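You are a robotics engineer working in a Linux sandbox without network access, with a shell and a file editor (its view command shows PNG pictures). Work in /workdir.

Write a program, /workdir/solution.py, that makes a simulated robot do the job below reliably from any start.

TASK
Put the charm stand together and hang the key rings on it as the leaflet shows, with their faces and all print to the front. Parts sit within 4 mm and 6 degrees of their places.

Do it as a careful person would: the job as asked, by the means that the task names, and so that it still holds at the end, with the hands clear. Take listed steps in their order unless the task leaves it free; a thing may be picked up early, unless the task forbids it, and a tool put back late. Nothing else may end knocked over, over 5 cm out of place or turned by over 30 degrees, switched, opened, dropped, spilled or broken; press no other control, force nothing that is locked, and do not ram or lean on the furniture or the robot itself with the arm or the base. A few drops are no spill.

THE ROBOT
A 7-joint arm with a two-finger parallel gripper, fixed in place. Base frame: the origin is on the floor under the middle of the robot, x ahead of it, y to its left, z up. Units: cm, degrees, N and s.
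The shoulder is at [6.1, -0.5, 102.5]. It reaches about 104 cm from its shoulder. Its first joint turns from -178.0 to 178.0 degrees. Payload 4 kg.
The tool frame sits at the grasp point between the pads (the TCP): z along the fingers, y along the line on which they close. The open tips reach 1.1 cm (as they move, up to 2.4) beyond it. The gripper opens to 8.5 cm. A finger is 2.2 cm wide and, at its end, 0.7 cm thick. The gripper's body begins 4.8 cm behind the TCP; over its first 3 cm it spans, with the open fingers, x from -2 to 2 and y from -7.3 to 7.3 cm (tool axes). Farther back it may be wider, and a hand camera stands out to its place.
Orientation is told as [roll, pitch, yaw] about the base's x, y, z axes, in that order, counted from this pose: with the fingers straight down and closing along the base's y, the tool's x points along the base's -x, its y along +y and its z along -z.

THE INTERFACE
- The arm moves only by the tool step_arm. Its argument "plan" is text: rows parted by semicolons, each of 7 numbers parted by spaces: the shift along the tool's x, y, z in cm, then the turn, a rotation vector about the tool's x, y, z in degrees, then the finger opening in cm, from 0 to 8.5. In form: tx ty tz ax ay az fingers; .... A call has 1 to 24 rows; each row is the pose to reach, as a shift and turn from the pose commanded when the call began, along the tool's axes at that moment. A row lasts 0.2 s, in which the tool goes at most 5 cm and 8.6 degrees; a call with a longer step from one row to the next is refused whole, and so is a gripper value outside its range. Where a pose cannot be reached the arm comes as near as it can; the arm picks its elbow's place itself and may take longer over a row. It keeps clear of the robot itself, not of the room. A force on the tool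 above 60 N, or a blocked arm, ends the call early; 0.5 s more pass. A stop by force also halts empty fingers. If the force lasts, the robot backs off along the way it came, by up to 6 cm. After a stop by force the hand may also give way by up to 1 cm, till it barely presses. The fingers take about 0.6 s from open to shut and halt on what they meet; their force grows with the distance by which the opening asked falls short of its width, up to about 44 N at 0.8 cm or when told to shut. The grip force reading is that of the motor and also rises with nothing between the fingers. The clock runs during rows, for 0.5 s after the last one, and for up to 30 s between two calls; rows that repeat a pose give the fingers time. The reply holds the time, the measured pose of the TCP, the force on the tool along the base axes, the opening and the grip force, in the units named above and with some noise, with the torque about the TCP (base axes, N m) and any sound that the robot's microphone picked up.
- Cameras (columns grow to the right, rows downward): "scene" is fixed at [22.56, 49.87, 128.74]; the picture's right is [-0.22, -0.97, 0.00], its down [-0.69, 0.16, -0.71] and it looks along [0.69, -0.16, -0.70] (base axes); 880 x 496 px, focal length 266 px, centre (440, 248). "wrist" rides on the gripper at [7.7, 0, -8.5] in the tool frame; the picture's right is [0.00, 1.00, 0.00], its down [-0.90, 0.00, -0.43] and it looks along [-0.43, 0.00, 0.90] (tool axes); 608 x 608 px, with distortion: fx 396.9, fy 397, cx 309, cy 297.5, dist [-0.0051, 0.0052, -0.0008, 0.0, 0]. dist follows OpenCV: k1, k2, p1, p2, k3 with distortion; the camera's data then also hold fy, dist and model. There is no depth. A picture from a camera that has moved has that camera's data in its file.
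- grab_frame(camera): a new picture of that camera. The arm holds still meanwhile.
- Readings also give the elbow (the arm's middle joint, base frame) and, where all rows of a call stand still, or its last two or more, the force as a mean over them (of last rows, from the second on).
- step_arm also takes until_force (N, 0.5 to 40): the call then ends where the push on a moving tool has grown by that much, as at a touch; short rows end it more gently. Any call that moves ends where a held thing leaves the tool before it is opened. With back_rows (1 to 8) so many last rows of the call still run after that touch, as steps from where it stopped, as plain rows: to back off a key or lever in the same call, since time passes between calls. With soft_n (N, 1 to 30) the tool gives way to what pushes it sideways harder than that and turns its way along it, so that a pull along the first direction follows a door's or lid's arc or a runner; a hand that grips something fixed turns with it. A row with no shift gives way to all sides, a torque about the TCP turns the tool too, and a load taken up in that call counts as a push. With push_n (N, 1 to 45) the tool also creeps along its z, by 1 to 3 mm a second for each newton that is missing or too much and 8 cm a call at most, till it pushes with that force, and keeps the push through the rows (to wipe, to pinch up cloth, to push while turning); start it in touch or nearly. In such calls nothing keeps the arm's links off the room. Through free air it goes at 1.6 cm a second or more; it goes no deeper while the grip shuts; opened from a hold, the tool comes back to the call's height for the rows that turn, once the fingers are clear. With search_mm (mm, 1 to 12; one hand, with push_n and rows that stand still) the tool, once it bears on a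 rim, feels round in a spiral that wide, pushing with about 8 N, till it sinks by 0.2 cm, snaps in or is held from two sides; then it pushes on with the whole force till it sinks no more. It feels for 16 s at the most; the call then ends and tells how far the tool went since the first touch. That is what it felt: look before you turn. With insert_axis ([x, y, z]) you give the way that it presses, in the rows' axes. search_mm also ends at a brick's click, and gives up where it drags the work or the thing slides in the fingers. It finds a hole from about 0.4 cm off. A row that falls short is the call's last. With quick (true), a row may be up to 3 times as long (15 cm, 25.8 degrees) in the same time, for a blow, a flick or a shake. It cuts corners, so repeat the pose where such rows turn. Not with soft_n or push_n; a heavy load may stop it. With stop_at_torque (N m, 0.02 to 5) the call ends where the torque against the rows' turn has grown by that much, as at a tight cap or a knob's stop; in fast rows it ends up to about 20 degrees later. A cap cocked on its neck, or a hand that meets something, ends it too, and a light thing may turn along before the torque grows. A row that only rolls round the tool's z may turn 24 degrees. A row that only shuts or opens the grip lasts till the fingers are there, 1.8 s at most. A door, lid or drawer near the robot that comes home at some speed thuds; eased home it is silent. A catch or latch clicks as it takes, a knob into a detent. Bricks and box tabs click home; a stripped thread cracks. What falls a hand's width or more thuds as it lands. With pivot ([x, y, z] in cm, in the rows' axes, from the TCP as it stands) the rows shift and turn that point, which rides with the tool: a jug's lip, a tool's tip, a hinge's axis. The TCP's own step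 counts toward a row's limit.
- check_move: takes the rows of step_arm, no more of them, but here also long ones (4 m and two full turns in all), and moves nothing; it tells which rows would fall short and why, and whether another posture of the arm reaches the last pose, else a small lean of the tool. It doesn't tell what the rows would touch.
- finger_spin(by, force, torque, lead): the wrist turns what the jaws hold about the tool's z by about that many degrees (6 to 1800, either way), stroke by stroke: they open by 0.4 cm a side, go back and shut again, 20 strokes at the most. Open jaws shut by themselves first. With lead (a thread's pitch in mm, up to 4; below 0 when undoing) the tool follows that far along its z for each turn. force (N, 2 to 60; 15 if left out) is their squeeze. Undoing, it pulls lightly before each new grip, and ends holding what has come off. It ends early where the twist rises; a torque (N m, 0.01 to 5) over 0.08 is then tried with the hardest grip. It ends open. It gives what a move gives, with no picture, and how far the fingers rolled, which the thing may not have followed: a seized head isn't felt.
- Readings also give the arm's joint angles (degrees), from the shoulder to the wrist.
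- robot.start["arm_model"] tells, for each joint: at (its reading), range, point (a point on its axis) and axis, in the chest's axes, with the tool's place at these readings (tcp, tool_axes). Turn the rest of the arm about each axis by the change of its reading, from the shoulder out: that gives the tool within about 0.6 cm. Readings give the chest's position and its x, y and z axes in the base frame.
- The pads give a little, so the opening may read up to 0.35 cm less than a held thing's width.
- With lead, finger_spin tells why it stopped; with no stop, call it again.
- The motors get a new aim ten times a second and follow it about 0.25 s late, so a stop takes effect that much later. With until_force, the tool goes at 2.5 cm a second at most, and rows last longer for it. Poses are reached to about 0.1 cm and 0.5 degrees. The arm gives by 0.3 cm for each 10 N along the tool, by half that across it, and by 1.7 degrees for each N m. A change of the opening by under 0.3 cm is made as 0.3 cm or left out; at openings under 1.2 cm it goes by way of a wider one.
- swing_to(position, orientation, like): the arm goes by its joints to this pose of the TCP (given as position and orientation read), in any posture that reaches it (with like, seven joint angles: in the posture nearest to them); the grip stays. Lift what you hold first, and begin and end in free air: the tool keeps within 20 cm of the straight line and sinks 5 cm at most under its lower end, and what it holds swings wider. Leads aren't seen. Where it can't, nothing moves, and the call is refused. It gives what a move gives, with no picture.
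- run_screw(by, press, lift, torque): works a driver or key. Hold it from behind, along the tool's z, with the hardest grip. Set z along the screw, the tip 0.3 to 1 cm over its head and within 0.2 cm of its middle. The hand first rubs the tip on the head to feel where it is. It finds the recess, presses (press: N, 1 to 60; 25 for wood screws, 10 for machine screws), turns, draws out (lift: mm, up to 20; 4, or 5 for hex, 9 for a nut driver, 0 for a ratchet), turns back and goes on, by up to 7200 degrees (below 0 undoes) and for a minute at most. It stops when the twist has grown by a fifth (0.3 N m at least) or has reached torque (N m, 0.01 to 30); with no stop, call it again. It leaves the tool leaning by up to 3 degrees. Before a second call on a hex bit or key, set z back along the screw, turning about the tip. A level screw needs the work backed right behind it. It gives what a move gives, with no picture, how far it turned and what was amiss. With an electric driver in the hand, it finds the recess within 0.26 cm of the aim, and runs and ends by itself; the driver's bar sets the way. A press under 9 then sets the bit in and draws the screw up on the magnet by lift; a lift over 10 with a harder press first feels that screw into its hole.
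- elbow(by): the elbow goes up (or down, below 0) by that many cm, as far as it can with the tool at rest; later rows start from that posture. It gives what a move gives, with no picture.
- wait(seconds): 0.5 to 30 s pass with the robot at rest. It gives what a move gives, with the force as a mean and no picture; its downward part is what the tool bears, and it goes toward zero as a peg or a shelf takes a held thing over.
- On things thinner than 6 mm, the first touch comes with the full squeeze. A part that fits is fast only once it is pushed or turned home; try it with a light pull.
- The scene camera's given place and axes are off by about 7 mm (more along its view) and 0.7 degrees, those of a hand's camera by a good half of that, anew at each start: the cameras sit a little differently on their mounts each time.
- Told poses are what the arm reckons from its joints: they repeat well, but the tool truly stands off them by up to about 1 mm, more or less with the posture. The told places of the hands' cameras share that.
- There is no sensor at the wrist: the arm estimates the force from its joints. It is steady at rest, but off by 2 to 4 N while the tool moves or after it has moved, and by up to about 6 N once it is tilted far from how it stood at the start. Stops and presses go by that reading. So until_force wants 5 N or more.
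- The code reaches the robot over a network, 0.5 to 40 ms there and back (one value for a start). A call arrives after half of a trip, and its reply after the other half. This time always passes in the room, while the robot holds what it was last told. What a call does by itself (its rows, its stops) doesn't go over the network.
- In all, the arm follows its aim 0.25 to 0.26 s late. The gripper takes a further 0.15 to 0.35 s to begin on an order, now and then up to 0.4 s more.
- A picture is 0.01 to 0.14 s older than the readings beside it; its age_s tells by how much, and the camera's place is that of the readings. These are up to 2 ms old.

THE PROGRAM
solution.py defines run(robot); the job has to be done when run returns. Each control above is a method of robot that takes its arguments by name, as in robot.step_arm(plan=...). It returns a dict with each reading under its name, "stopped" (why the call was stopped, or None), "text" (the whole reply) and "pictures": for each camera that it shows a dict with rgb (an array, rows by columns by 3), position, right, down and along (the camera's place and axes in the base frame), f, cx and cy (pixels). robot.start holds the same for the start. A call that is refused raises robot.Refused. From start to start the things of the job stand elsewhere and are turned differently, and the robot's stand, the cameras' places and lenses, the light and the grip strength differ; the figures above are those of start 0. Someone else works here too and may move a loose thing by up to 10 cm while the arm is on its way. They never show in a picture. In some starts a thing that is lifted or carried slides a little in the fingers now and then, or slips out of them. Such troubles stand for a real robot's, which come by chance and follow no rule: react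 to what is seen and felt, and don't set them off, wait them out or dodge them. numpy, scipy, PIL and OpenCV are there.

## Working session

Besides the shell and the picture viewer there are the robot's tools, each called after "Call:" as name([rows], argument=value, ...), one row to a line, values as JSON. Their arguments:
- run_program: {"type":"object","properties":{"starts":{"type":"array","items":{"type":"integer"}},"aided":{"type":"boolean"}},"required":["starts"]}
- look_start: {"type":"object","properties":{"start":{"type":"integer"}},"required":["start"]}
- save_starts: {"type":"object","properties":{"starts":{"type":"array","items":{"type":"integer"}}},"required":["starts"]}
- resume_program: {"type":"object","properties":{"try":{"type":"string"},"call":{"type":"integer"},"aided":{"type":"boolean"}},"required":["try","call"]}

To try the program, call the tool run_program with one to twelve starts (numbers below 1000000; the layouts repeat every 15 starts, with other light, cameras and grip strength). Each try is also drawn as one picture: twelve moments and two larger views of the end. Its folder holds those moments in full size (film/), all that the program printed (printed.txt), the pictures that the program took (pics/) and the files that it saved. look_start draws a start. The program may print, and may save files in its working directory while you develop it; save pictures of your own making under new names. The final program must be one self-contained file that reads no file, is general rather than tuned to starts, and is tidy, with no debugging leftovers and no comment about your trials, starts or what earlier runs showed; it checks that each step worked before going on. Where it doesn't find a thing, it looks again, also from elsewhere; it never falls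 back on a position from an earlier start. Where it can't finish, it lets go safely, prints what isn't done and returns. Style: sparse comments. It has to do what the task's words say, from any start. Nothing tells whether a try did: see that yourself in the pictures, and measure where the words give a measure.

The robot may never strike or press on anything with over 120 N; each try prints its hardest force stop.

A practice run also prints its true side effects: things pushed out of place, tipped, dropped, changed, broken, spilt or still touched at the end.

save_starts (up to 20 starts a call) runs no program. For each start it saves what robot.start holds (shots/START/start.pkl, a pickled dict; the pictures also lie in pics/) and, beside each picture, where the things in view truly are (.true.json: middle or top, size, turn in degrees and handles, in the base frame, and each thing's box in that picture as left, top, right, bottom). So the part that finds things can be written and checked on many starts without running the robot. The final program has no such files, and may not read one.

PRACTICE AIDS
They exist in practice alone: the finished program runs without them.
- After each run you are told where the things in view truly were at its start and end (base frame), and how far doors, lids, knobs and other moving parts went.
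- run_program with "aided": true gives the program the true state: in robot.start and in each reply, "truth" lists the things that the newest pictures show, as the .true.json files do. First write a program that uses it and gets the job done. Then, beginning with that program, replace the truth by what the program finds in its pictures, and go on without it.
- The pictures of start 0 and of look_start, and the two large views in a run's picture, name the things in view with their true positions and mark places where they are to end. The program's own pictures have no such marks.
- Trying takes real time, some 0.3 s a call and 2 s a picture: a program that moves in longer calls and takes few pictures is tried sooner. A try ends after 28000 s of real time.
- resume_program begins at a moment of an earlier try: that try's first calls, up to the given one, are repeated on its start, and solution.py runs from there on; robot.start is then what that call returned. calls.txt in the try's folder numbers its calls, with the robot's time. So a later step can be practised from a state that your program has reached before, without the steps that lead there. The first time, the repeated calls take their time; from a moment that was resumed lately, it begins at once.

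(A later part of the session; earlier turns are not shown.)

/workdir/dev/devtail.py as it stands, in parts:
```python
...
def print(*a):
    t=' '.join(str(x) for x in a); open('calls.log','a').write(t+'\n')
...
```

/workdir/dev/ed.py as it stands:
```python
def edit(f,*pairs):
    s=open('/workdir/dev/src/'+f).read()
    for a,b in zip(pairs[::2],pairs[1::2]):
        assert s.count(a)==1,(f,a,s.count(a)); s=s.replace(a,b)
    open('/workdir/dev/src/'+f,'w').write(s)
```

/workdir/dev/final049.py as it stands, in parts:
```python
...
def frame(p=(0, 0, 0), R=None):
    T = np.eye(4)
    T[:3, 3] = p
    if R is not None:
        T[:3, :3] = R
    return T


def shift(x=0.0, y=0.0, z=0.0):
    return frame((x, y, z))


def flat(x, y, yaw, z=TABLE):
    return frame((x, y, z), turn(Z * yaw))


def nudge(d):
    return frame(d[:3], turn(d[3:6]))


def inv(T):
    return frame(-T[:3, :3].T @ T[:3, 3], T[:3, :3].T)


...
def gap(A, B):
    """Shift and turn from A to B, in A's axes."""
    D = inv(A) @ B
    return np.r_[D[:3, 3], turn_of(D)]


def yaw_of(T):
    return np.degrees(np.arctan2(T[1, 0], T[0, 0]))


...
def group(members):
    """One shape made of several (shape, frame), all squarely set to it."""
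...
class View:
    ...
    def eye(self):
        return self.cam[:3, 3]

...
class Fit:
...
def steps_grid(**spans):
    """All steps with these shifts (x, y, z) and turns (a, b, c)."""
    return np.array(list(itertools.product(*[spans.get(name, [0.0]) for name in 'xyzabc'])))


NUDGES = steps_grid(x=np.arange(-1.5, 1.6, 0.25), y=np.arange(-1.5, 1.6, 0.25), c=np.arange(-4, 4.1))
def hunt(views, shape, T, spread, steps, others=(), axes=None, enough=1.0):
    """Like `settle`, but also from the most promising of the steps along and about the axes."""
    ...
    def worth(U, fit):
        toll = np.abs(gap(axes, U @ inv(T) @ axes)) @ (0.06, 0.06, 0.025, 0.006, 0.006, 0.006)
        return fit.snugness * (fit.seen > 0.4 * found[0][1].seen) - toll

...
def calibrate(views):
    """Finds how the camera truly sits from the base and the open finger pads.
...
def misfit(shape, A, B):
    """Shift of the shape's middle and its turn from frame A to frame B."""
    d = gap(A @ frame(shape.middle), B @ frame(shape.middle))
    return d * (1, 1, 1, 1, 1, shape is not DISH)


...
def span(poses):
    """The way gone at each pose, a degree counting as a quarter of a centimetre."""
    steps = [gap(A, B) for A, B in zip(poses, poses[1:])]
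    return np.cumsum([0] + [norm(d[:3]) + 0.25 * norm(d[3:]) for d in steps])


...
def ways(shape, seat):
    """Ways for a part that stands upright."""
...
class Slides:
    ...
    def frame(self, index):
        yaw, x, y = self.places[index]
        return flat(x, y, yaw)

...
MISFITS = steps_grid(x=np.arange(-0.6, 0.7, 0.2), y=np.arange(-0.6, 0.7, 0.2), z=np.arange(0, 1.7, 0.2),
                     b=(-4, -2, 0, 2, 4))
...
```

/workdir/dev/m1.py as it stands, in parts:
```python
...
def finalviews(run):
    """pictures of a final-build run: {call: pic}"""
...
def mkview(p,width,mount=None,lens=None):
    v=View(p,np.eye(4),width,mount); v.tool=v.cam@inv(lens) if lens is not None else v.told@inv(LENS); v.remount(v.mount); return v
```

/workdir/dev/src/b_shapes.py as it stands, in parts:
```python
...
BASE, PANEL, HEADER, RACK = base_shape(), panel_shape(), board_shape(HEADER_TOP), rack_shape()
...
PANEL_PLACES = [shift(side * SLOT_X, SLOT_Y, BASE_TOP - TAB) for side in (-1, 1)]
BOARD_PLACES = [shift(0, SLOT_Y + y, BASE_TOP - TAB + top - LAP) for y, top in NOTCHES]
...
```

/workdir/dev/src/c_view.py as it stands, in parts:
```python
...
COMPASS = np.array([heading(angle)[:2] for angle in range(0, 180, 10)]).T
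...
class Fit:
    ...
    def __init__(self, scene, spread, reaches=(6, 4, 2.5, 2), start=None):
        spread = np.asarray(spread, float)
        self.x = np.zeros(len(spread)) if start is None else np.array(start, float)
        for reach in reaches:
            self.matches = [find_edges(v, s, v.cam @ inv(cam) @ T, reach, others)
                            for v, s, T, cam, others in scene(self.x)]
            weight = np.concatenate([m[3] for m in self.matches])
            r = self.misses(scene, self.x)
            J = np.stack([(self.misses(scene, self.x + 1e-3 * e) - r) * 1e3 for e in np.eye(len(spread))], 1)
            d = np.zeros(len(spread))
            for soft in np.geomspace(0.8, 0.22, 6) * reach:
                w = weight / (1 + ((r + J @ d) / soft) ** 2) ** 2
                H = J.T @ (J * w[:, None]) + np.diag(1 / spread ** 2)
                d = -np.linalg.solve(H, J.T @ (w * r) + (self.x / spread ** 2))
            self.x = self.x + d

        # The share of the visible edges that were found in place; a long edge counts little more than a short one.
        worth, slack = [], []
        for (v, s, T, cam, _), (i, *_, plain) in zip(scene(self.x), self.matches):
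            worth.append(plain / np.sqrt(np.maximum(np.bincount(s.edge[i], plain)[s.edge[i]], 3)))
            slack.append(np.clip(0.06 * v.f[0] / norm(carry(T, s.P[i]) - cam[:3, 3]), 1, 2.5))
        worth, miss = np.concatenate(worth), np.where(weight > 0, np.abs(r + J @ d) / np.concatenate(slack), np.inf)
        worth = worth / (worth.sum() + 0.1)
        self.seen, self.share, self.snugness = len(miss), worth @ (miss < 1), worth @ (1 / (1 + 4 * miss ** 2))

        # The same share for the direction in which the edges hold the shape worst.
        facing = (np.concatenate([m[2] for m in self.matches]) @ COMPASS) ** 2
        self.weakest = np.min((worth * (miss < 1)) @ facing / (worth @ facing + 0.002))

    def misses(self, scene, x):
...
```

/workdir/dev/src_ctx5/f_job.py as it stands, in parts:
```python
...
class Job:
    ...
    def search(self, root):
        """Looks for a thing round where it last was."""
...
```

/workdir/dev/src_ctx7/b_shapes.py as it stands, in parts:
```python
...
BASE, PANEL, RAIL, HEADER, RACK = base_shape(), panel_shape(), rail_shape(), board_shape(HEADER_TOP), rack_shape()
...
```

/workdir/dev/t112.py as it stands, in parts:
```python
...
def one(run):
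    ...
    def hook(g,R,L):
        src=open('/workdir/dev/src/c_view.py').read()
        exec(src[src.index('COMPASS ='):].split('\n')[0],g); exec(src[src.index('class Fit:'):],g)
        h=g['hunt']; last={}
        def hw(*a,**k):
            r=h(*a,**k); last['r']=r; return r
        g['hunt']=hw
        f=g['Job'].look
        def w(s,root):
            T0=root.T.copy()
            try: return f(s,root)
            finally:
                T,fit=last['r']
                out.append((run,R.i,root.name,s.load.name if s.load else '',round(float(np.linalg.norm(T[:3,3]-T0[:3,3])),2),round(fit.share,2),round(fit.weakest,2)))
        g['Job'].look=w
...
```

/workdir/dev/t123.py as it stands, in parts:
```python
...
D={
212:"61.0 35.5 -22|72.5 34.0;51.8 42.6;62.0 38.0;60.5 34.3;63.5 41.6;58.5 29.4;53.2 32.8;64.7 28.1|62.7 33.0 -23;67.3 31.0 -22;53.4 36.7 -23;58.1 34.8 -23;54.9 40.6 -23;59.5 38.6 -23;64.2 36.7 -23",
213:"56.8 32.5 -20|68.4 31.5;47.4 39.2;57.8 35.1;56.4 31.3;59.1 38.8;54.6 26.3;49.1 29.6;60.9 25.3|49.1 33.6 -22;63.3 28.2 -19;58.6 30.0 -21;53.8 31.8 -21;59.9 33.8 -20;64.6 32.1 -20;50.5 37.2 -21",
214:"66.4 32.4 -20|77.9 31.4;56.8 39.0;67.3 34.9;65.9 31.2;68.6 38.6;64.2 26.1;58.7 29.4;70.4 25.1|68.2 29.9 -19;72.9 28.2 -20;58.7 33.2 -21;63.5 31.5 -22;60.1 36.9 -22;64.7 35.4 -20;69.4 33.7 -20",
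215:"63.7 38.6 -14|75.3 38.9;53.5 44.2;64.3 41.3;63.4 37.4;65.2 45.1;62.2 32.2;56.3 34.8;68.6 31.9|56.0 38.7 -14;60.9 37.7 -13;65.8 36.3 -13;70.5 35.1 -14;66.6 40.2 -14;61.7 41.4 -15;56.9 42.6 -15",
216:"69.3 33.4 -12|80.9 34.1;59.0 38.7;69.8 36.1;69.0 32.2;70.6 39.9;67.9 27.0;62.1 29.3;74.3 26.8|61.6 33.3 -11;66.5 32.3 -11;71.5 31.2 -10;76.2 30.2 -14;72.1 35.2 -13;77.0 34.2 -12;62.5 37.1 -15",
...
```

View /workdir/pics/a.png

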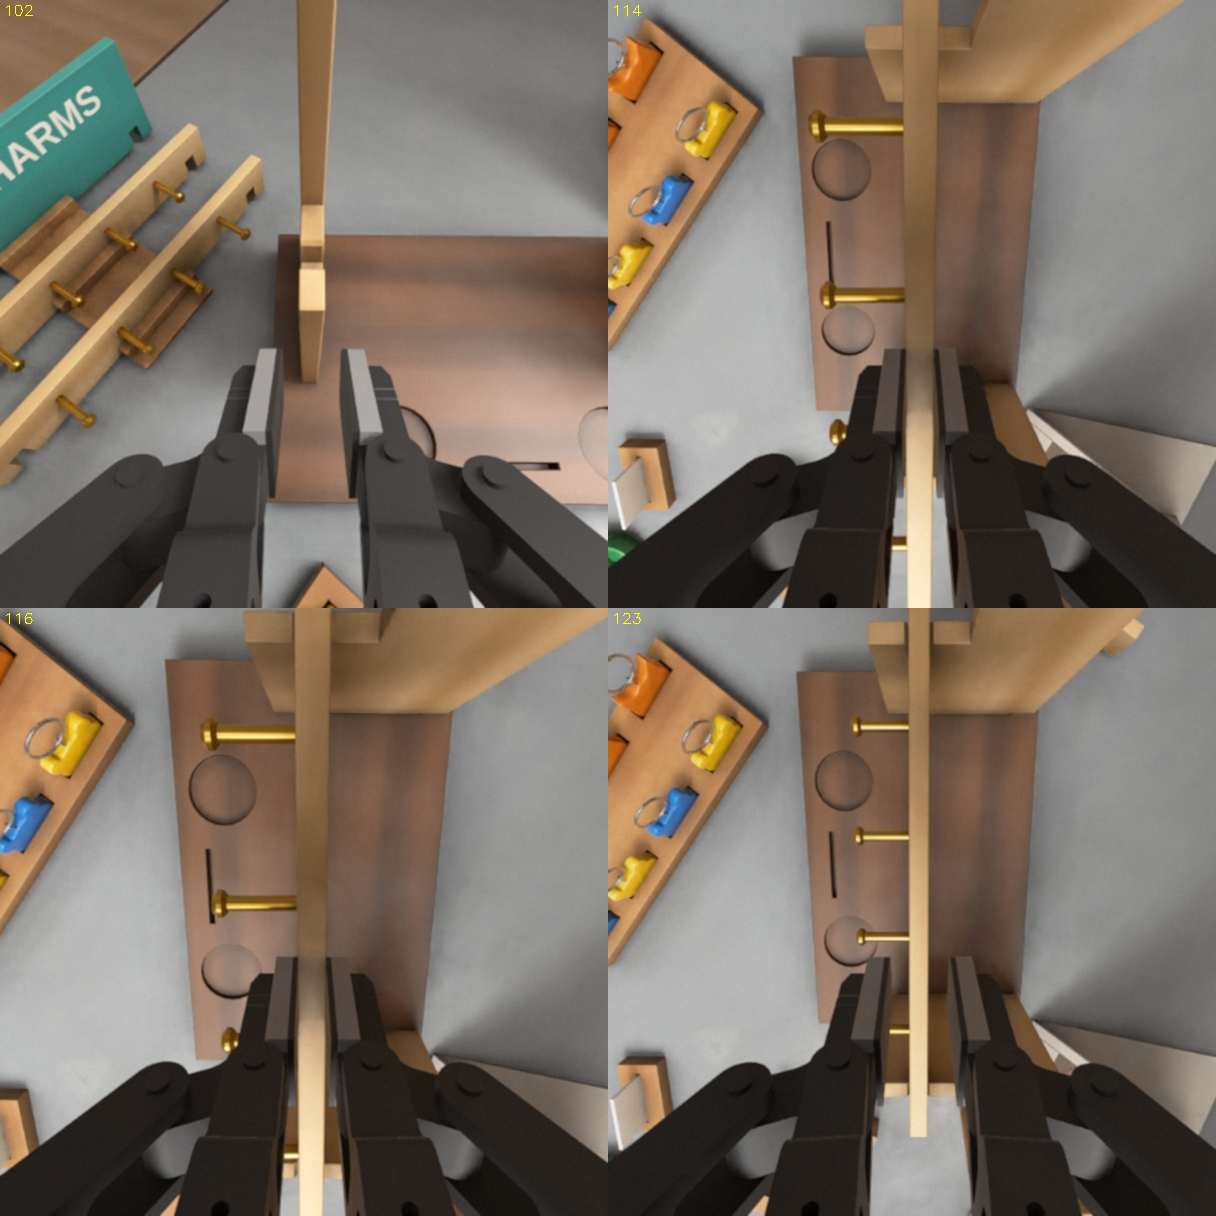

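```bash
cd /workdir && cat > dev/t127.py <<'E'
from m1 import *
def setup(run):
    P=finalviews(run); ks=sorted(P)
    mount,lens=calibrate([mkview(P[k],8.5) for k in ks[:5]])
    return P,mount,lens
def meas(v,B,rails,held=False):
    mem=[(BASE,np.eye(4))]+[(PANEL,T) for T in PANEL_PLACES]
    oth=[(B@U,s.boxes) for s,U in mem[1:]]+[(B@BOARD_PLACES[k],RAIL.boxes) for k in rails]
    B,f=hunt([v],BASE,B,(0.7,0.7,0.1,0.1,0.1,2),NUDGES,oth,frame(B[:3,3]),0.7)
    s=f'base {B[:3,3].round(2)} {yaw_of(B):.1f} {f.share:.2f}'
    items=[(BASE,B,oth)]
    for k,U in enumerate(PANEL_PLACES):
        o=[(B,BASE.boxes)]+[x for j,x in enumerate(oth) if j!=k]
        T,f=hunt([v],PANEL,B@U,(0.03,0.05,0.03,0.3,2,0.3),steps_grid(b=np.arange(-3,3.1,.5)),o,B@U@shift(z=1),0.95)
        s+=f' | P{k} lean {gap(B@U,T)[4]:.2f} ({f.share:.2f} {f.seen})'; items.append((PANEL,T,o))
    if not held:
      for k in rails:
        S=RAIL if k<2 else HEADER
        o=[(B,BASE.boxes)]+oth[:2]+[(B@BOARD_PLACES[j],RAIL.boxes) for j in rails if j!=k]; U=B@BOARD_PLACES[k]
        T,f=hunt([v],S,U,(0.3,0.3,0.3,2,2,2),MISFITS,o,U@frame(S.middle),0.8)
        T2,f2=hunt([v],S,U,(0.3,0.3,0.3,2,2,2),MISFITS,o,U@frame(S.middle),1.1)
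        s+=f'\n      R{k} {misfit(S,U,T).round(2)} {f.share:.2f} {f.snugness:.2f} full {misfit(S,U,T2).round(2)} {f2.share:.2f} {f2.snugness:.2f}'; items.append((S,T2,o))
    return B,s,items
if __name__=='__main__':
    P,mount,lens=setup('050_start228'); B=flat(55.6,33.0,-18)
    for c,w,r,h in [(102,1.8,[],1),(114,.9,[],1),(116,.9,[],1),(123,1.8,[0],0),(135,.9,[0],0),(137,.9,[0],0),(144,1.8,[0,1],0),(147,1.8,[0,1],0)]:
        B,s,_=meas(mkview(P[c],w,mount,lens),B,r,h); print(228,c,s)
    P,mount,lens=setup('050_start230'); B=flat(63.7,38.6,-15)
    for c,w,r,h in [(83,1.8,[],1),(171,.9,[],1),(173,.9,[],1),(180,1.8,[0],0),(183,1.8,[0],0),(194,1.8,[0],0),(205,.9,[0],0),(207,.9,[0],0),(214,1.8,[0,1],0)]:
        B,s,_=meas(mkview(P[c],w,mount,lens),B,r,h); print(230,c,s)
E
cd dev && python3 t127.py; grep -n "PLACES\b.*=\|^LAP\|^TAB\|^HALF" src/b_shapes.py
```

```text
228 102 base [54.71 33.58 73.89] -16.9 0.69 | P0 lean 0.09 (0.93 211) | P1 lean -0.00 (0.00 0)
228 114 base [54.72 33.62 73.87] -16.9 0.77 | P0 lean 0.04 (0.74 244) | P1 lean 0.17 (0.45 77)
228 116 base [54.73 33.59 73.86] -16.9 0.79 | P0 lean -0.01 (0.70 209) | P1 lean 0.08 (0.44 66)
228 123 base [54.72 33.61 73.87] -16.9 0.81 | P0 lean -1.24 (0.99 202) | P1 lean 0.17 (0.91 93)
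      R0 [-0.45  0.01  0.81  0.19 -4.31 -0.11] 1.00 0.83 full [-0.45  0.01  0.81  0.19 -4.31 -0.11] 1.00 0.83
228 135 base [54.66 33.66 73.89] -17.0 0.83 | P0 lean -1.11 (0.23 56) | P1 lean 0.03 (0.74 345)
      R0 [ 0.03 -0.06  0.4  -0.29 -1.21 -0.31] 0.80 0.60 full [-0.33  0.07  1.32 -0.62 -0.72 -0.43] 0.78 0.67
228 137 base [54.7  33.66 73.91] -16.9 0.79 | P0 lean -0.00 (0.00 8) | P1 lean 0.07 (0.75 305)
      R0 [ 0.01 -0.04  0.69 -0.58  0.61 -0.56] 0.80 0.63 full [ 0.01 -0.04  0.69 -0.58  0.61 -0.56] 0.80 0.63
228 144 base [54.69 33.62 73.94] -16.9 0.77 | P0 lean -0.86 (0.96 89) | P1 lean 0.27 (0.86 303)
      R0 [ 0.06 -0.09  0.45 -0.54 -1.63 -0.15] 0.93 0.66 full [-0.33  0.03  1.37 -0.96 -0.86 -0.24] 0.94 0.74
      R1 [ 0.04 -0.04  0.32 -1.22  0.02  0.02] 0.90 0.66 full [-0.27 -0.05  0.73 -0.87  0.07  0.  ] 0.99 0.76
228 147 base [54.74 33.62 73.89] -16.9 0.88 | P0 lean -1.07 (0.63 328) | P1 lean 0.40 (0.76 316)
      R0 [-0.2   0.03  0.73  1.99 -3.5  -0.03] 0.95 0.77 full [-0.2   0.03  0.73  1.99 -3.5  -0.03] 0.95 0.77
      R1 [0.15 0.04 0.77 3.35 3.41 0.07] 0.88 0.75 full [0.15 0.04 0.77 3.35 3.41 0.07] 0.88 0.75
230 83 base [63.49 38.48 73.87] -14.2 0.62 | P0 lean 0.38 (0.92 289) | P1 lean 1.55 (0.75 211)
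230 171 base [63.47 38.52 73.89] -14.1 0.81 | P0 lean 0.06 (0.16 57) | P1 lean 0.19 (0.71 242)
230 173 base [63.46 38.54 73.88] -14.1 0.82 | P0 lean 3.11 (0.19 18) | P1 lean 0.13 (0.79 197)
230 180 base [63.44 38.52 73.88] -14.1 0.87 | P0 lean 0.00 (0.97 57) | P1 lean 1.44 (0.83 185)
      R0 [-0.15  0.04  0.72  0.69  0.89 -0.19] 1.00 0.88 full [ 0.07  0.03  0.79  0.38  1.86 -0.19] 1.00 0.90
230 183 base [63.51 38.52 73.95] -14.2 0.90 | P0 lean -0.15 (0.80 276) | P1 lean 1.25 (0.93 268)
      R0 [ 0.22  0.08  0.71  2.28  3.34 -0.48] 0.96 0.82 full [ 0.22  0.08  0.71  2.28  3.34 -0.48] 0.96 0.82
230 194 base [63.44 38.53 73.89] -14.1 0.91 | P0 lean -0.05 (0.95 55) | P1 lean 1.39 (0.88 208)
      R0 [-0.21  0.05  0.51  1.27  1.59 -0.2 ] 0.99 0.84 full [ 0.03  0.05  0.75  1.06  1.73 -0.19] 1.00 0.87
230 205 base [63.47 38.53 73.89] -14.1 0.81 | P0 lean 3.00 (0.13 47) | P1 lean 1.37 (0.82 346)
      R0 [ 0.16 -0.06  0.3  -0.78 -1.07  0.49] 0.86 0.72 full [ 0.02  0.04  1.06 -1.07  1.69  0.11] 0.89 0.78
230 207 base [63.44 38.57 73.9 ] -14.0 0.79 | P0 lean -0.00 (0.00 10) | P1 lean 1.43 (0.84 340)
      R0 [ 0.18 -0.08  0.28 -0.82 -0.92  0.48] 0.84 0.73 full [ 0.08  0.03  1.   -1.13  2.1   0.01] 0.90 0.78
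230 214 base [63.43 38.54 73.89] -14.1 0.85 | P0 lean 0.10 (0.91 81) | P1 lean 1.70 (0.92 298)
      R0 [-0.11 -0.09  0.23 -0.47 -0.56  0.55] 0.90 0.72 full [-0.22 -0.27  0.38 -7.19  3.35  0.11] 0.93 0.80
      R1 [ 0.02  0.    0.63  0.53 -0.36 -0.05] 1.00 0.87 full [-0.   -0.    0.63  0.36 -0.54 -0.05] 1.00 0.87
6:TAB, STEP_TOP, PANEL_TOP, NOTCH = 1.9, 13.1, 21.9, 1.43
9:HALF = 0.45
135:PANEL_PLACES = [shift(side * SLOT_X, SLOT_Y, BASE_TOP - TAB) for side in (-1, 1)]
136:BOARD_PLACES = [shift(0, SLOT_Y + y, BASE_TOP - TAB + top - LAP) for y, top in NOTCHES]
137:DISH_PLACES = {'pink': shift(-RECESS[0], RECESS[1], BASE_TOP - RECESS_DEPTH),
140:CHARM_PLACES = [(colour, rail @ shift(x, -1.7, PEG_Z - HANG - RING_Z))
```

```bash
cd /workdir
f=$(ls runs/048_start313/calls.log); grep -n "STEP rail" -A14 $f | grep -v "check_move\|step_arm\|grab_frame" | cut -c1-150 | head -24; cat > dev/t128.py <<'E'
import glob,re,numpy as np,collections
rows=[]
for f in sorted(glob.glob('/workdir/runs/0[2-4]*/calls.log')):
    if f.split('/')[3][:3]<'027': continue
    cur=None
    for l in open(f):
        m=re.search(r'STEP (\w+)',l)
        if m:
            cur=dict(run=f.split('/')[3],name=m.group(1),off=[],seen=[],tr=[]) if m.group(1) in('rail','header') else None
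            if cur: rows.append(cur)
        if not cur: continue
        v=re.search(r'\[([-\d. ]+)\]',l)
        if re.search(r'\boff\b',l) and v: cur['off'].append(('f' if 'free' in l else '')+v.group(1).split()[2])
        if 'seen '+cur['name'] in l and v: cur['seen'].append(np.array(v.group(1).split(),float)[[0,2,4]].tolist())
        if 'Trouble' in l: cur['tr'].append(l.strip()[-28:])
print(len(rows))
one=[float(r['off'][0]) for r in rows if len(r['off'])==1 and r['off'][0][0]!='f']
print('single stop',len(one),np.percentile(one,[0,5,50,95,100]),'free',sum(len(r['off'])==1 and r['off'][0][0]=='f' for r in rows))
two=[r for r in rows if len(r['off'])>1]
print('multi',len(two))
print(np.histogram([float(r['off'][-1].strip('f')) for r in two],np.arange(-.4,2.1,.2)))
for r in two:
    if float(r['off'][-1].strip('f'))>0.62 or r['tr']: print(r['run'],r['name'],' '.join(r['off']),r['seen'],r['tr'][:2])
E
python3 dev/t128.py | cut -c1-220 | head -60
```

```text
83:STEP rail 0.31 tilt 10 0.9 0.5
84-  #80 step_ t=160 p=[41.81, 37.39, 85.25] w=2.13 F=[0, -1, -1] q=[54, 34, 13, 99, -14, 37, 17] 
85-look rail holder [ 0.01 -0.01  0.01 -0.08 -0.04  0.04] 0.91 0.9 872
86-  #82 step_ until_force=12 t=164 p=[42.58, 38.38, 78.39] w=2.13 F=[0, -1, -1] q= 
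87-  #83 step_ t=166 p=[42.58, 38.38, 78.41] w=0.87 F=[0, -1, -1] q= 
88-held [ 0.02 -0.01  0.06 -0.14 -0.12 -0.09] 0.87
89-  #84 step_ until_force=25 t=168 p=[42.61, 38.39, 81.95] w=0.87 F=[1, -1, -1] q= 
90-load [ 0.    0.   -0.04 -0.    0.02  0.01] 0.98 93 0.87
91-  #87 step_ t=176 p=[64.83, 26.76, 97.12] w=0.87 F=[0, -1, 0] q=[43, 49, 38, 50, -20, 80, -48] 
92-look base [ 0.11  0.01 -0.05  0.06  0.05 -0.09] 0.9 0.87 550
93-load [ 0.    0.    0.05 -0.    0.01  0.01] 0.99 92 0.87
94-  #89 step_ t=178 p=[65.52, 26.34, 93.0] w=0.87 F=[0, -1, -1] q= 
95-look base [-0.    0.01  0.    0.05  0.07 -0.  ] 0.81 0.73 511
96-load [-0.    0.    0.05 -0.   -0.01 -0.03] 0.94 92 0.87
97-  #91 step_ until_force=8 t=180 p=[65.43, 26.35, 91.8] w=0.87 F=[1, -1, 0] q= 
--
104:STEP rail 1.43 tilt 26 0.9 0.1
105-  #98 step_ t=193 p=[45.01, 31.91, 84.73] w=2.13 F=[1, 0, 0] q=[28, 29, -9, 118, -20, 6, 35] 
106-look rail holder [-0.02  0.03 -0.03 -0.03 -0.04 -0.04] 0.89 0.84 628
107-  #100 step_ until_force=12 t=197 p=[46.97, 34.36, 78.35] w=2.13 F=[1, 0, 0] q= 
108-  #101 step_ t=198 p=[46.99, 34.37, 78.39] w=0.87 F=[1, 0, 0] q= 
109-held [-0.07  0.03 -0.    0.03 -0.02  0.06] 0.87
110-  #102 step_ until_force=25 t=201 p=[47.0, 34.44, 81.89] w=0.87 F=[2, 0, -2] q= 
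111-load [ 0.    0.01 -0.11 -0.   -0.1  -0.05] 0.99 97 0.87
364
single stop 89 [-0.09   0.014  0.11   0.256  0.32 ] free 110
multi 32
(array([ 0,  3,  8, 10,  4,  3,  0,  0,  0,  3,  0,  0]), array([-0.4, -0.2,  0. ,  0.2,  0.4,  0.6,  0.8,  1. ,  1.2,  1.4,  1.6,
        1.8,  2. ]))
030_start143 rail 1.55 1.55 1.55 1.53 1.54 1.54 1.61 1.59 1.58 1.58 1.6 1.59 1.58 1.61 1.6 1.57 1.59 1.6 1.58 1.6 1.67 1.54 1.55 1.55 1.56 1.54 1.56 1.56 1.59 1.59 1.57 1.58 1.59 1.6 1.63 1.57 1.56 1.56 1.58 1.57 1.59 1.
030_start144 rail 1.49 1.48 1.48 1.48 1.49 1.45 1.44 1.48 1.46 1.47 1.45 1.45 1.45 1.48 1.47 1.48 1.47 1.48 1.47 1.48 1.53 1.48 1.46 1.47 1.49 1.48 1.5 1.49 1.46 1.45 1.45 1.45 1.45 1.46 1.51 1.47 1.46 1.46 1.46 1.46 1.4
030_start144 rail 1.43 1.41 1.39 1.38 1.38 1.36 1.39 1.41 1.39 1.38 1.36 1.36 1.37 1.34 1.39 1.4 1.38 1.35 1.36 1.36 1.36 1.41 1.4 1.4 1.38 1.37 1.37 1.34 1.4 1.38 1.38 1.36 1.38 1.36 1.36 1.38 1.38 1.39 1.38 1.38 1.35 1
031_start145 rail 0.85 0.83 0.69 0.67 [[-0.01, 0.67, -0.88], [0.0, 0.31, -0.45]] []
032_start150 header 3.89 3.87 3.85 3.84 3.83 3.8 3.8 3.83 3.85 3.84 3.82 3.8 3.78 3.76 3.7 3.71 3.7 3.68 3.68 3.64 3.65 3.9 3.16 3.16 3.15 3.13 3.11 3.12 3.1 2.7 2.72 2.69 2.7 2.68 2.66 2.66 2.58 2.56 2.55 2.56 2.56 2.55
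038_start179 rail 0.22 0.51 0.44 [[-0.05, 0.47, -2.03], [-0.0, 0.54, -2.24]] ['l is not quite in its place.']
038_start179 rail 0.24 0.3 [[-0.41, 0.28, -1.8], [-0.41, 0.35, -1.22]] ['l is not quite in its place.']
038_start182 header 0.25 0.34 [[-0.45, 0.33, -1.55], [-0.46, 0.37, -1.13]] ['r is not quite in its place.']
038_start185 rail 0.13 0.71 0.67 [[-0.01, 0.67, -0.6], [-0.38, 0.57, 0.06]] ['l is not quite in its place.']
```

```bash
cd /workdir && sed -n 262,388p dev/src/f_job.py; cat dev/go.sh; cat dev/x12.py | head -40
```

```text
    def best_way(self, parts, place):
        """The merit, the part and the way; the merit is below 0 if the hand can't do it."""
        best = -np.inf, None, None
        for part in parts:
            solids, options = self.world.solids([part]), list(ways(part.shape, place))
            if part.fallen or part in self.panels:
                options += further_ways(part.shape, place)
            for way in sorted(options, key=lambda way: way.cost):
                if best[0] < way.merit(1.5):
                    room = way.room_to_take(part.shape, part.T, solids) - 2 * self.has_failed(part, way)
                    if best[0] < way.merit(room):
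                        room = min(room, way.room_to_set(self.base.T, solids))
                        best = max(best, (way.merit(room), part, way), key=lambda option: option[0])
        return best

    @staticmethod
    def has_failed(part, way):
        return sum(np.allclose(way.take, take) for take in part.missed) > (part.parent is not None)

    def best_rest(self, part, site):
        """The merit, a way to lay a part down better on that site, and how it will lie there."""
        solids, shape = self.world.solids([part]), part.shape
        takes = [(way, way.room_to_take(shape, part.T, solids)) for way in holds(shape)
                 if not self.has_failed(part, way)]
        best = -np.inf, None, None
        for choice in rests(shape):
            if best[0] > SCANT or any(span([site.T @ lying, part.T])[-1] < 8 for _, lying in choice):
                break
            for (loose, lying), (hold, room) in itertools.product(choice, takes):
                if hold.merit(room) > max(best[0], BRUSH):
                    way = hold.along(straight_down(loose))
                    merit = way.merit(min(room, way.room_to_set(site.T, solids), way.room_to_open(site.T, solids)))
                    best = max(best, (merit, way, lying), key=lambda option: option[0])
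        return best

    def prospect(self, base):
        """How well all the steps could be done if the base stood there."""
        saved = [(t, t.parent, t.local) for t in self.world.things]
        self.base.local, merits = base, []
        for parts, place in self.steps():
            value, part, _ = self.best_way(self.standing(parts), place)
            part.parent, part.local = self.base, place
            merits.append(value)
        for thing, parent, local in saved:
            thing.parent, thing.local = parent, local
        return np.minimum(merits, 0.6).sum()

    # ---- moving

    def bulk(self, load, grasp=None):
        """The hand and its load as spheres."""
        balls = hand_balls(max(self.arm.width, self.arm.grip))
        if load is not None:
            P = carry(load.local if grasp is None else inv(grasp), load.shape.outline)
            balls = np.r_[balls, np.c_[P, 0 * P[:, 0]]]
        return balls

    def route(self, start, goal, load=None, grasp=None):
        return route(self.world.solids([load]), self.bulk(load, grasp), start, goal)

    def ease(self, q, waypoints):
        """1 if the arm can follow the waypoints from that posture well off its limits and the things; less if not."""
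        chain = self.arm.chain
        poses = path_poses(waypoints, 3)
        angles, joints = (a[len(poses) > 3:] for a in chain.follow(q, poses))
        limits = np.minimum(angles - chain.range[:, 0], chain.range[:, 1] - angles)[:, [0, 1, 2, 4, 5, 6]].min()
        forearm = np.array([joints[:, 3] * t + joints[:, 5] * (1 - t) for t in np.linspace(0, 1, 8)])
        room = distances(self.world.solids(), forearm, 5.5).min()
        return min(1, limits / 15, room / 3, (joints[:, 3, 2].min() - 95) / 12)

    def perch(self):
        return lookout(bearing(self.arm.T[:3, 3]), 54, 126 + 8 * (self.load is not None), 36)

    def rise(self):
        """Takes the hand up above everything, by the way that is easiest on the joints."""
        arm = self.arm
        for _ in range(3):
            perch = self.perch()
            if arm.T[2, 3] < perch[2, 3] - 2:
                untwisted = frame(perch[:3, 3], turn_between(arm.T[:3, 2], perch[:3, 2]) @ arm.T[:3, :3])
                goals = [raised(between(arm.T, perch, t), perch[2, 3] - 1) for t in (0.7, 0.4, 0.1)] + [untwisted]
                routes = [[arm.T, *self.route(arm.T, T, self.load)] for T in [perch, *goals] if reach_margin(T) > 0]
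                best = max(routes, key=lambda r: min(0.5, self.ease(arm.q, r)) + 9 * arm.reaches(path_poses(r, 3)))
                arm.move(*best[1:], rest=3)
            if arm.T[2, 3] > perch[2, 3] - 8:
                return
            self.sidestep()
        raise Trouble('the arm was stopped on its way up')

    def sidestep(self):
        """Moves the hand outwards, for when the arm has come too near the robot's own stand."""
        arm, solids = self.arm, self.world.solids([self.load])
        for angle in (0, -45, 45, -90, 90):
            goal = frame(12 * heading(bearing(arm.T[:3, 3]) + angle) + 5 * Z) @ arm.T
            room = clearance(solids, self.bulk(self.load), path_poses([arm.T, goal], 2))
            if room.min() >= min(room[0], 2) and arm.reaches(path_poses([arm.T, goal], 2)):
                arm.move(goal, step=2)
                return

    def limber(self, waypoints, enough=1.0):
        """Changes the arm's posture, high above the table, if the waypoints ahead ask for it."""
        arm, perch, options = self.arm, self.perch(), []

        def ahead(T):
            return [T, *self.route(T, waypoints[0], self.load), *waypoints]

        path = ahead(arm.T)
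        now = self.ease(arm.q, path) if arm.reaches(path_poses(path, 3)) else -0.3
        for hub in (perch, raised(frame(perch[:3, 3], waypoints[0][:3, :3]), 0)):
            if max([now] + [1.5 * option[0] for option in options]) < enough and reach_margin(hub) > 0:
                path, postures = ahead(hub), arm.chain.postures(hub)
                options += [(self.ease(q, path) - 0.15 * (q[5] < 0), hub, kind) for kind, q in enumerate(postures)]
        options = sorted([option for option in options if option[0] > now + 0.1], key=lambda option: -option[0])
        debug('ease', round(now, 2), np.round([o[0] for o in options[:5]], 2)) if now < 0 or options else 0
        for _, hub, kind in options[:5]:
            self.rise()
            if arm.repose(hub, kind) and arm.reaches(path_poses(ahead(arm.T), 3)):
                return
            debug('! posture')

    def travel(self, goal, *then):
        self.limber([goal, *then], 0.15)
        if not self.arm.move(*self.route(self.arm.T, goal, self.load), rest=3):
            raise Trouble('the arm was stopped on its way')

    # ---- the base
#!/bin/bash
# go.sh 'DROPS expr' LAST 'ROWS'
cd /workdir; (cat dev/x11.py; echo "DROPS=lambda rng: $1"; echo "LAST=${2:-99}"; echo "ROWS=${3:-(5,17)}") > /tmp/x.py; python3 dev/build.py /tmp/x.py
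# DEV: faulty first pushes (too deep) and rings set off-centre, to exercise draw_ring
_push,_draw=Job.push_ring,Job.draw_ring
_seen=set(); _rng=np.random.default_rng(int(_tm0))
def push_ring(j,place,depth):
    if id(place) not in _seen:
        _seen.add(id(place)); u=_rng.random()
        if u<0.45: depth=_rng.uniform(0.3,0.8); print('! INJECT deep',round(depth,2))
        elif u<0.8:
            x=_rng.choice([-1,1])*_rng.uniform(0.25,0.45); print('! INJECT side',round(x,2))
            _push(j,place,0); j.arm.move(j.base.T@place@shift(y=-2.5)@RING_PUSH,step=1)
            return _draw(j,place@shift(x=x),0)
    _push(j,place,depth)
Job.push_ring=push_ring
```

```bash
cd /workdir && cat dev/x9.py | head -60; cat dev/ed.py; sed -n 1,200p dev/src/d_arm.py | sed -n 42,150p
```

```text
def spots(j,p):
    out=[]
    for az,tilt,d in itertools.product(range(-45,46,15),(-5,10,25,40),(32,26)):
        T=aim((0,0,0),bearing(p)+az,tilt+25); eye=p-d*carry(T,LENS[:3,:3]@(0,-.2,.98))
        T=aim_eye(eye,bearing(p)+az,tilt+25)
        if reach_margin(T)>1 and clearance(j.world.solids(),hand_balls(8.5),[T])[0]>3:
            P=p+np.array([(x,y,1) for x in(-5,0,5) for y in(-5,0,5)])
            seen=1-np.any([blocked(eye,P,U,b) for U,b in j.world.solids()],0).mean()
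            out.append([seen-abs(az)/500-tilt/300,(eye-p)/d,T])
    ch=[]
    for _ in range(3):
        ch.append(max(out,key=lambda o:o[0]+min([.5]+[norm(o[1]-c[1]) for c in ch])))
    return [c[2] for c in ch]

class Skip(Exception): pass
def dropped(j,part):
    j.load=None; j.arm.span=0; p=carry(part.T,part.shape.middle)*(1,1,0)+Z*(TABLE+1); part.local=None; part.lost=False
    j.arm.fingers(8.5); j.arm.move(j.arm.T@shift(z=-6),shift(z=8)@j.arm.T@shift(z=-6))
    for T in sorted(spots(j,p),key=lambda T:bearing(T[:3,3])): 
        try: j.limber([T]); j.travel(T); j.arm.picture()
        except Trouble: print('! spot')
    j.extra=(j.world.things.index(part),p); save(j,f'd{j.k}'); raise Skip()
Job.dropped=dropped
def run(robot):
    j=Job(robot)
    try:
        j.survey(); j.persist(j.turn_base)
        for j.k,(parts,place) in enumerate(j.steps()):
            try: j.persist(j.assemble,[p for p in parts if p.known],place)
            except Skip:
                if j.k<4: return
            if j.k in (11,15):
                for c in sorted([c for c in j.charms if c.hung and (c.shape is CAT)==(j.k==11)],key=lambda c:c.place[0,3]): j.persist(j.straighten,c)
        j.arm.grip=8.5; j.rise(); print('DONE')
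    except Trouble as e:
        print('TROUBLE end',e)
    finally: save(j,'end'); robot.grab_frame(camera='scene')
def edit(f,*pairs):
    s=open('/workdir/dev/src/'+f).read()
    for a,b in zip(pairs[::2],pairs[1::2]):
        assert s.count(a)==1,(f,a,s.count(a)); s=s.replace(a,b)
    open('/workdir/dev/src/'+f,'w').write(s)

    def __init__(self, start):
        model = start['arm_model']
        chest = frame(start['chest position'], np.array(start['chest axes']).T)
        self.at, self.range = np.array(model['at']), np.array(model['range'])
        self.points, self.axes = carry(chest, model['point']), np.array(model['axis']) @ chest[:3, :3].T
        self.tool = chest @ frame(model['tcp'], np.array(model['tool_axes']).T)

    def pose(self, q):
        G, points, axes = np.eye(4), [], []
        for p, axis, angle in zip(self.points, self.axes, q - self.at):
            points.append(carry(G, p))
            axes.append(G[:3, :3] @ axis)
            R = turn(axis * angle)
            G = G @ frame(p - R @ p, R)
        return G @ self.tool, np.array(points), np.array(axes)

    def follow(self, q, poses):
        """Joint angles and points at each pose, as the joints move the least."""
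        angles, joints = [], []
        for goal in poses:
            T, points, axes = self.pose(q)
            J = np.r_[np.cross(axes, T[:3, 3] - points).T / 100, axes.T]
            error = np.r_[(goal[:3, 3] - T[:3, 3]) / 100, np.radians(turn_of(goal[:3, :3] @ T[:3, :3].T))]
            q = q + np.degrees(J.T @ np.linalg.solve(J @ J.T + 1e-4 * np.eye(6), error))
            angles.append(q)
            joints.append(points)
        return np.array(angles), np.array(joints)

    def postures(self, T):
        """Joint angles for T, with the elbow up or some way to either side and the wrist bent either way."""
        found = []
        for side in (0, 0.6, -0.6, 1, -1, 1.3, -1.3):
            q = np.array([bearing(T[:3, 3]) + 60 * side, 40 * abs(side), 70 * side, 95, -40 * side, 60, 10 * side])
            path = [between(self.pose(q)[0], T, min(t, 1)) for t in np.arange(0.1, 1.4, 0.1)]
            found.append(self.follow(q, path)[0][-1])
        return [wrap(q) for q in found] + [wrap(q * (1, 1, 1, 1, 1, -1, 1) + (0, 0, 0, 0, 180, 0, 180)) for q in found]


class Arm:
    """Moves and pictures. `T` is where the tool truly is by the camera's reckoning, `span` the width of its load."""

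    def __init__(self, robot):
        self.robot, self.chain = robot, Chain(robot.start)
        self.parent, self.root, self.seat = None, self, np.eye(4)
        self.mount, self.lens, self.bias = np.eye(4), None, np.eye(4)
        self.note(robot.start)
        self.grip, self.span = min(self.width, 8.5), 0

    def note(self, reading):
        self.told = tool_frame(reading)
        self.aimed = self.told
        self.width = reading['width']
        self.q, self.text = np.array(reading['joint angles'], float), reading['text']
        return reading

    @property
    def T(self):
        return self.told @ self.bias

    @property
    def slipped(self):
        return self.width < self.span - 0.5

    def plan(self, poses):
        """The rows as text; their turns run on beyond half a turn."""
        rows = np.array([[*gap(self.aimed @ self.bias, T), self.grip] for T in poses])
        for before, now in zip(rows[:, 3:6], rows[1:, 3:6]):
            if norm(now - before) > 200:
                now *= 1 - 360 / norm(now)
        return '; '.join(' '.join('%.3f' % v for v in row) for row in rows)

    def reaches(self, poses):
        """Whether the arm, from its present posture, can go through these poses."""
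        picks = np.unique(np.linspace(0, len(poses) - 1, 24).round().astype(int))
        try:
            return 'fall short' not in self.robot.check_move(plan=self.plan([poses[i] for i in picks]))['text']
        except self.robot.Refused:
            return False

    def rows(self, poses, free=True, **options):
        """Rows count from the pose last aimed at; in free air that reckoning is drawn towards the readings."""
        reading = self.note(self.robot.step_arm(plan=self.plan(poses), **options))
        if self.slipped:
            raise Trouble('the load slipped out of the fingers')
        aimed = poses[-1] @ inv(self.bias)
        d = gap(aimed, self.told)
        if not (reading['stopped'] or 'push_n' in options or 'out of reach' in self.text):
            resting = free and len(poses) > 2 and np.allclose(poses[-1], poses[-3])
            gain = 0.3 if norm(d[:3]) < 0.15 and norm(d[3:]) < 0.55 else 0.9
            self.aimed = between(aimed, self.told, resting * gain)
        return reading

    def trace(self, waypoints, step, angle):
        """Rows along the waypoints, starting and ending gently."""
        points = [self.aimed @ self.bias, *waypoints]
        gaps = [gap(A, B) for A, B in zip(points, points[1:])]
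        ends = np.r_[0, np.cumsum([max(norm(d[:3]) / step, norm(d[3:]) / angle, 1e-6) for d in gaps])]
        pace = np.ones(1)
        while pace.sum() < ends[-1]:
            i = np.arange(len(pace) + 1)
            pace = np.minimum(1.0, 0.4 * (1 + np.minimum(i, i[::-1])))
        out = []
        for s in np.cumsum(pace) / pace.sum() * ends[-1]:
            k = min(np.searchsorted(ends, s, 'right'), len(gaps)) - 1
            out.append(points[k] @ nudge(gaps[k] * (s - ends[k]) / (ends[k + 1] - ends[k])))
        return out

    def move(self, *waypoints, step=4.0, angle=7.0, rest=2, free=True, **options):
```

```bash
cd /workdir && sed -n 150,191p dev/src/d_arm.py; cat dev/x11.py; grep -n "303" dev/t11[0-9].py dev/t12[0-2].py | head -5
```

```text
    def move(self, *waypoints, step=4.0, angle=7.0, rest=2, free=True, **options):
        """True if the move ran to its end."""
        poses = self.trace(waypoints, step, angle)
        poses += poses[-1:] * rest
        while poses:
            count = len(poses) if len(poses) <= 22 else min(22, len(poses) - 4)
            part, poses = poses[:count], poses[count:]
            d = gap(self.aimed @ self.bias, part[0])
            if norm(d[:3]) > 4.9 or norm(d[3:]) > 8.5:
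                part.insert(0, part[0] @ nudge(gap(part[0], self.aimed @ self.bias) / 2))
            if self.rows(part, free, **options)['stopped'] or span([self.T, part[-1]])[-1] > 5:
                return False
        return True

    def fingers(self, opening):
        self.grip = opening
        self.rows([self.aimed @ self.bias] * 3, free=False)

    def repose(self, T, kind):
        """Swings to T in that kind of posture, if need be by way of a pose in which the wrist is straight."""
        azimuth = np.clip(bearing(T[:3, 3]), 0, 35)
        straight = aim(SHOULDER * (1, 1, 0) + 64 * heading(azimuth) + 123 * Z, azimuth, 66)
        last = T, self.chain.postures(T)[kind]
        detour = [(straight, self.q), (straight, self.chain.postures(straight)[kind]), last]
        return self.swing(*last) and np.abs(self.q - last[1])[4:].max() < 90 or all(self.swing(*leg) for leg in detour)

    def swing(self, T, posture):
        """False if the arm finds no way there."""
        orientation = Rotation.from_matrix(T[:3, :3] @ DOWNWARD).as_euler('xyz', degrees=True).tolist()
        try:
            self.note(self.robot.swing_to(position=T[:3, 3].tolist(), orientation=orientation, like=posture.tolist()))
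        except self.robot.Refused:
            return False
        return True

    def picture(self):
        view = View(self.robot.grab_frame(camera='wrist')['pictures']['wrist'], self.told, self.width, self.mount)
        if self.lens is not None:
            view.tool = view.cam @ inv(self.lens)
            view.remount(self.mount)
            self.bias = inv(self.told) @ view.tool
        return view
# DEV: whole job with injected drops. DROPS(n) -> steps to drop at, LAST = last step
def inject(j,which,rows):
    rng=np.random.default_rng(int(abs(LOG.start['pictures']['scene']['position'][0]*1000))); st=dict(load=None,left=None,done=set()); which=which(rng)
    class R:
        def __getattr__(s,n): return getattr(LOG,n)
        def step_arm(s,plan,**o):
            if j.load is not st['load']:
                st['load']=j.load; st['left']=None
                if j.load is not None and j.k not in st['done'] and j.k in which: st['done'].add(j.k); st['left']=int(rng.integers(*rows))
            R_=plan.split('; ')
            if st['left'] is not None:
                if st['left']<len(R_):
                    k=min(st['left'],19); st['left']=None; w='%.2f'%min(8.5,j.arm.span+1.0)
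                    R_=R_[:k]+[' '.join(r.split()[:6]+[w]) for r in (R_[k:]+R_[-1:]*4)[:4]]
                    LOG.step_arm(plan='; '.join(R_)); print('! INJECT',j.load.name)
                    return LOG.step_arm(plan='0 0 0 0 0 0 0')
                st['left']-=len(R_)
            return LOG.step_arm(plan=plan,**o)
    j.arm.robot=R()
class End(BaseException): pass
_init,_persist,_locate=Job.__init__,Job.persist,Job.locate
def init(j,robot):
    global J; _init(j,robot); J=j; j.k=-1; j.n=0; inject(j,DROPS,ROWS)
def persist(j,step,*args):
    if step.__name__=='assemble':
        j.k+=1
        if j.k>LAST: raise End()
    return _persist(j,step,*args)
def locate(j,part):
    _locate(j,part); j.extra=(j.world.things.index(part),part.T[:3,3]); save(j,'L%d'%j.n); j.n+=1
Job.__init__,Job.persist,Job.locate=init,persist,locate
_job=run
def run(robot):
    import traceback
    try: _job(robot); print('DONE')
    except End: J.rise(); print('DONE')
    except Exception: print('! CRASH',traceback.format_exc()[-900:])
    finally: save(J,'end'); robot.grab_frame(camera='scene')
dev/t110.py:17:try: replay('045_start303',hook)
dev/t110.py:22:pickle.dump(out,open('/workdir/dev/data/303.pkl','wb'))
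dev/t111.py:2:out=pickle.load(open('/workdir/dev/data/303.pkl','rb'))
dev/t111.py:4:V=logviews('045_start303',mount,lens)
dev/t112.py:24:    runs=['045_start%d'%i for i in (303,306,309,300)]
```

```bash
cd /workdir && cp -r dev/src dev/src_ctx14 && cat dev/t111.py | head -20; sed -n 1,22p dev/t110.py
```

```text
from m1 import *
out=pickle.load(open('/workdir/dev/data/303.pkl','rb'))
mount,lens=out[0][4:6]
V=logviews('045_start303',mount,lens)
ims=[]
for i,T0,T,tr,_,_,others in out:
    if i in (68,70):
        Tt=flat(60.86,29.32,-22.3); Tt[2,3]=73.95
        ims+= [draw(V[i],[(BASE,T,others)],1), draw(V[i],[(BASE,Tt,others)],1)]
tile(ims)
import sys; sys.path.insert(0,'/workdir/dev')
from replay import replay
import pickle, numpy as np
out=[]
def hook(g,R,L):
    f=g['Job'].look
    def w(s,root):
        T0=root.T.copy()
        others=s.world.solids([t for t in s.world.family(root) if not t.hung])
        shape=s.world.whole(root)
        try: v=f(s,root)
        finally:
            if root is s.base and R.i<120: out.append((R.i,T0,root.T.copy(),L[R.i][2].get('truth'),s.arm.mount,s.arm.lens,others))
        if R.i>120: raise SystemExit
        return v
    g['Job'].look=w
try: replay('045_start303',hook)
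except SystemExit: pass
for i,T0,T,tr,*_ in out:
    b=[t for t in tr if 'base' in t['name']]
    print(i,T0[:3,3].round(2),T[:3,3].round(2),[(t['centre'],t.get('yaw_deg',t.get('turn'))) for t in b])
pickle.dump(out,open('/workdir/dev/data/303.pkl','wb'))
```

```bash
cd /workdir/dev && python3 - <<'E'
from ed import edit
edit('c_view.py','''        worth = worth / (worth.sum() + 0.1)
        self.seen, self.share, self.snugness = len(miss), worth @ (miss < 1), worth @ (1 / (1 + 4 * miss ** 2))

        # The same share for the direction in which the edges hold the shape worst.
        facing = (np.concatenate([m[2] for m in self.matches]) @ COMPASS) ** 2
        self.weakest = np.min((worth * (miss < 1)) @ facing / (worth @ facing + 0.002))
''','''        self.seen = len(miss)
        self.share, self.snugness = np.array([miss < 1, 1 / (1 + 4 * miss ** 2)]) @ worth / (worth.sum() + 0.1)

        # The same share in the direction where it is least; a direction with hardly any edges in sight has no say.
        facing = (np.concatenate([m[2] for m in self.matches]) @ COMPASS) ** 2
        self.weakest = np.min(((worth * (miss < 1)) @ facing + self.share) / (worth @ facing + 1))
        self.dbg = (worth * (miss < 1)) @ facing, worth @ facing
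''')
E
cat > t129.py <<'E'
from m1 import *
import t123
from multiprocessing import Pool
E={k:tuple(map(float,v.split('|')[0].split())) for k,v in t123.D.items()}
E.update({224:(62.5,38.4,-13),225:(64.3,31.9,-32),226:(61.5,39.7,-12),227:(61.1,34.5,-23),228:(54.8,33.6,-17),229:(66.4,32.5,-19),230:(63.7,38.6,-15),231:(69.9,32.2,-16),232:(66.8,36.1,-15),233:(62.8,32.1,-30),234:(56.2,39,-3),235:(61.4,40.4,-12)})
def one(s):
    rng=np.random.default_rng(s); out=[]
    P=finalviews('%s_start%d'%('049' if s<224 else '050',s)); ks=sorted(P)
    mount,lens=calibrate([mkview(P[k],8.5) for k in ks[:5]]); B=flat(*E[s])
    for c in [c for c in ks if c<120]:
        v=mkview(P[c],.9,mount,lens)
        hit=[(i,w) for w in ways(PANEL,PANEL_PLACES[1]) for i in (0,1) if span([B@w.path[i]@w.grasp,v.tool])[-1]<1.8]
        if not hit: continue
        i,w=hit[0]; oth=[(v.tool@inv(w.grasp),PANEL.boxes)]
        for dx in (0,0,*(rng.uniform(2.5,10,4)*(1,-1,1,-1))):
            if i==1 and dx: continue
            T0=B@nudge(np.r_[dx+rng.normal()*.08,rng.normal()*(.7 if dx else .08),0,0,0,rng.normal()*.2])
            T,f=hunt([v],BASE,T0,(0.7,0.7,0.1,0.1,0.1,2),NUDGES,oth,frame(T0[:3,3]),0.58)
            out.append((s,c,i,dx,span([T0,T])[-1],f.share,*f.dbg))
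    return out
if __name__=='__main__':
    R=sum(Pool(2).map(one,sorted(E)),[]); pickle.dump(R,open('data/t129.pkl','wb'))
    for k in (0.001,0.25,0.5,1,2):
        w=np.array([np.min((r[6]+k*r[5])/(r[7]+k)) for r in R]); ok=w>=np.array([.28 if r[4]<.7 else .5 for r in R]); mv=np.array([r[3]!=0 for r in R])
        print(k,'false alarms',(~ok[~mv]).sum(),'of',(~mv).sum(),'lowest',np.sort(w[~mv])[:6].round(2),'missed moves',ok[mv].sum(),'of',mv.sum())
E
time python3 t129.py
```

```text
0.001 false alarms 0 of 94 lowest [0.56 0.56 0.56 0.56 0.58 0.67] missed moves 0 of 92
0.25 false alarms 0 of 94 lowest [0.56 0.56 0.58 0.58 0.6  0.67] missed moves 0 of 92
0.5 false alarms 0 of 94 lowest [0.57 0.57 0.59 0.59 0.62 0.68] missed moves 0 of 92
1 false alarms 0 of 94 lowest [0.59 0.59 0.61 0.61 0.65 0.68] missed moves 0 of 92
2 false alarms 0 of 94 lowest [0.61 0.61 0.65 0.65 0.69 0.7 ] missed moves 0 of 92
real	0m50.337s
user	1m33.519s
sys	0m2.335s
```

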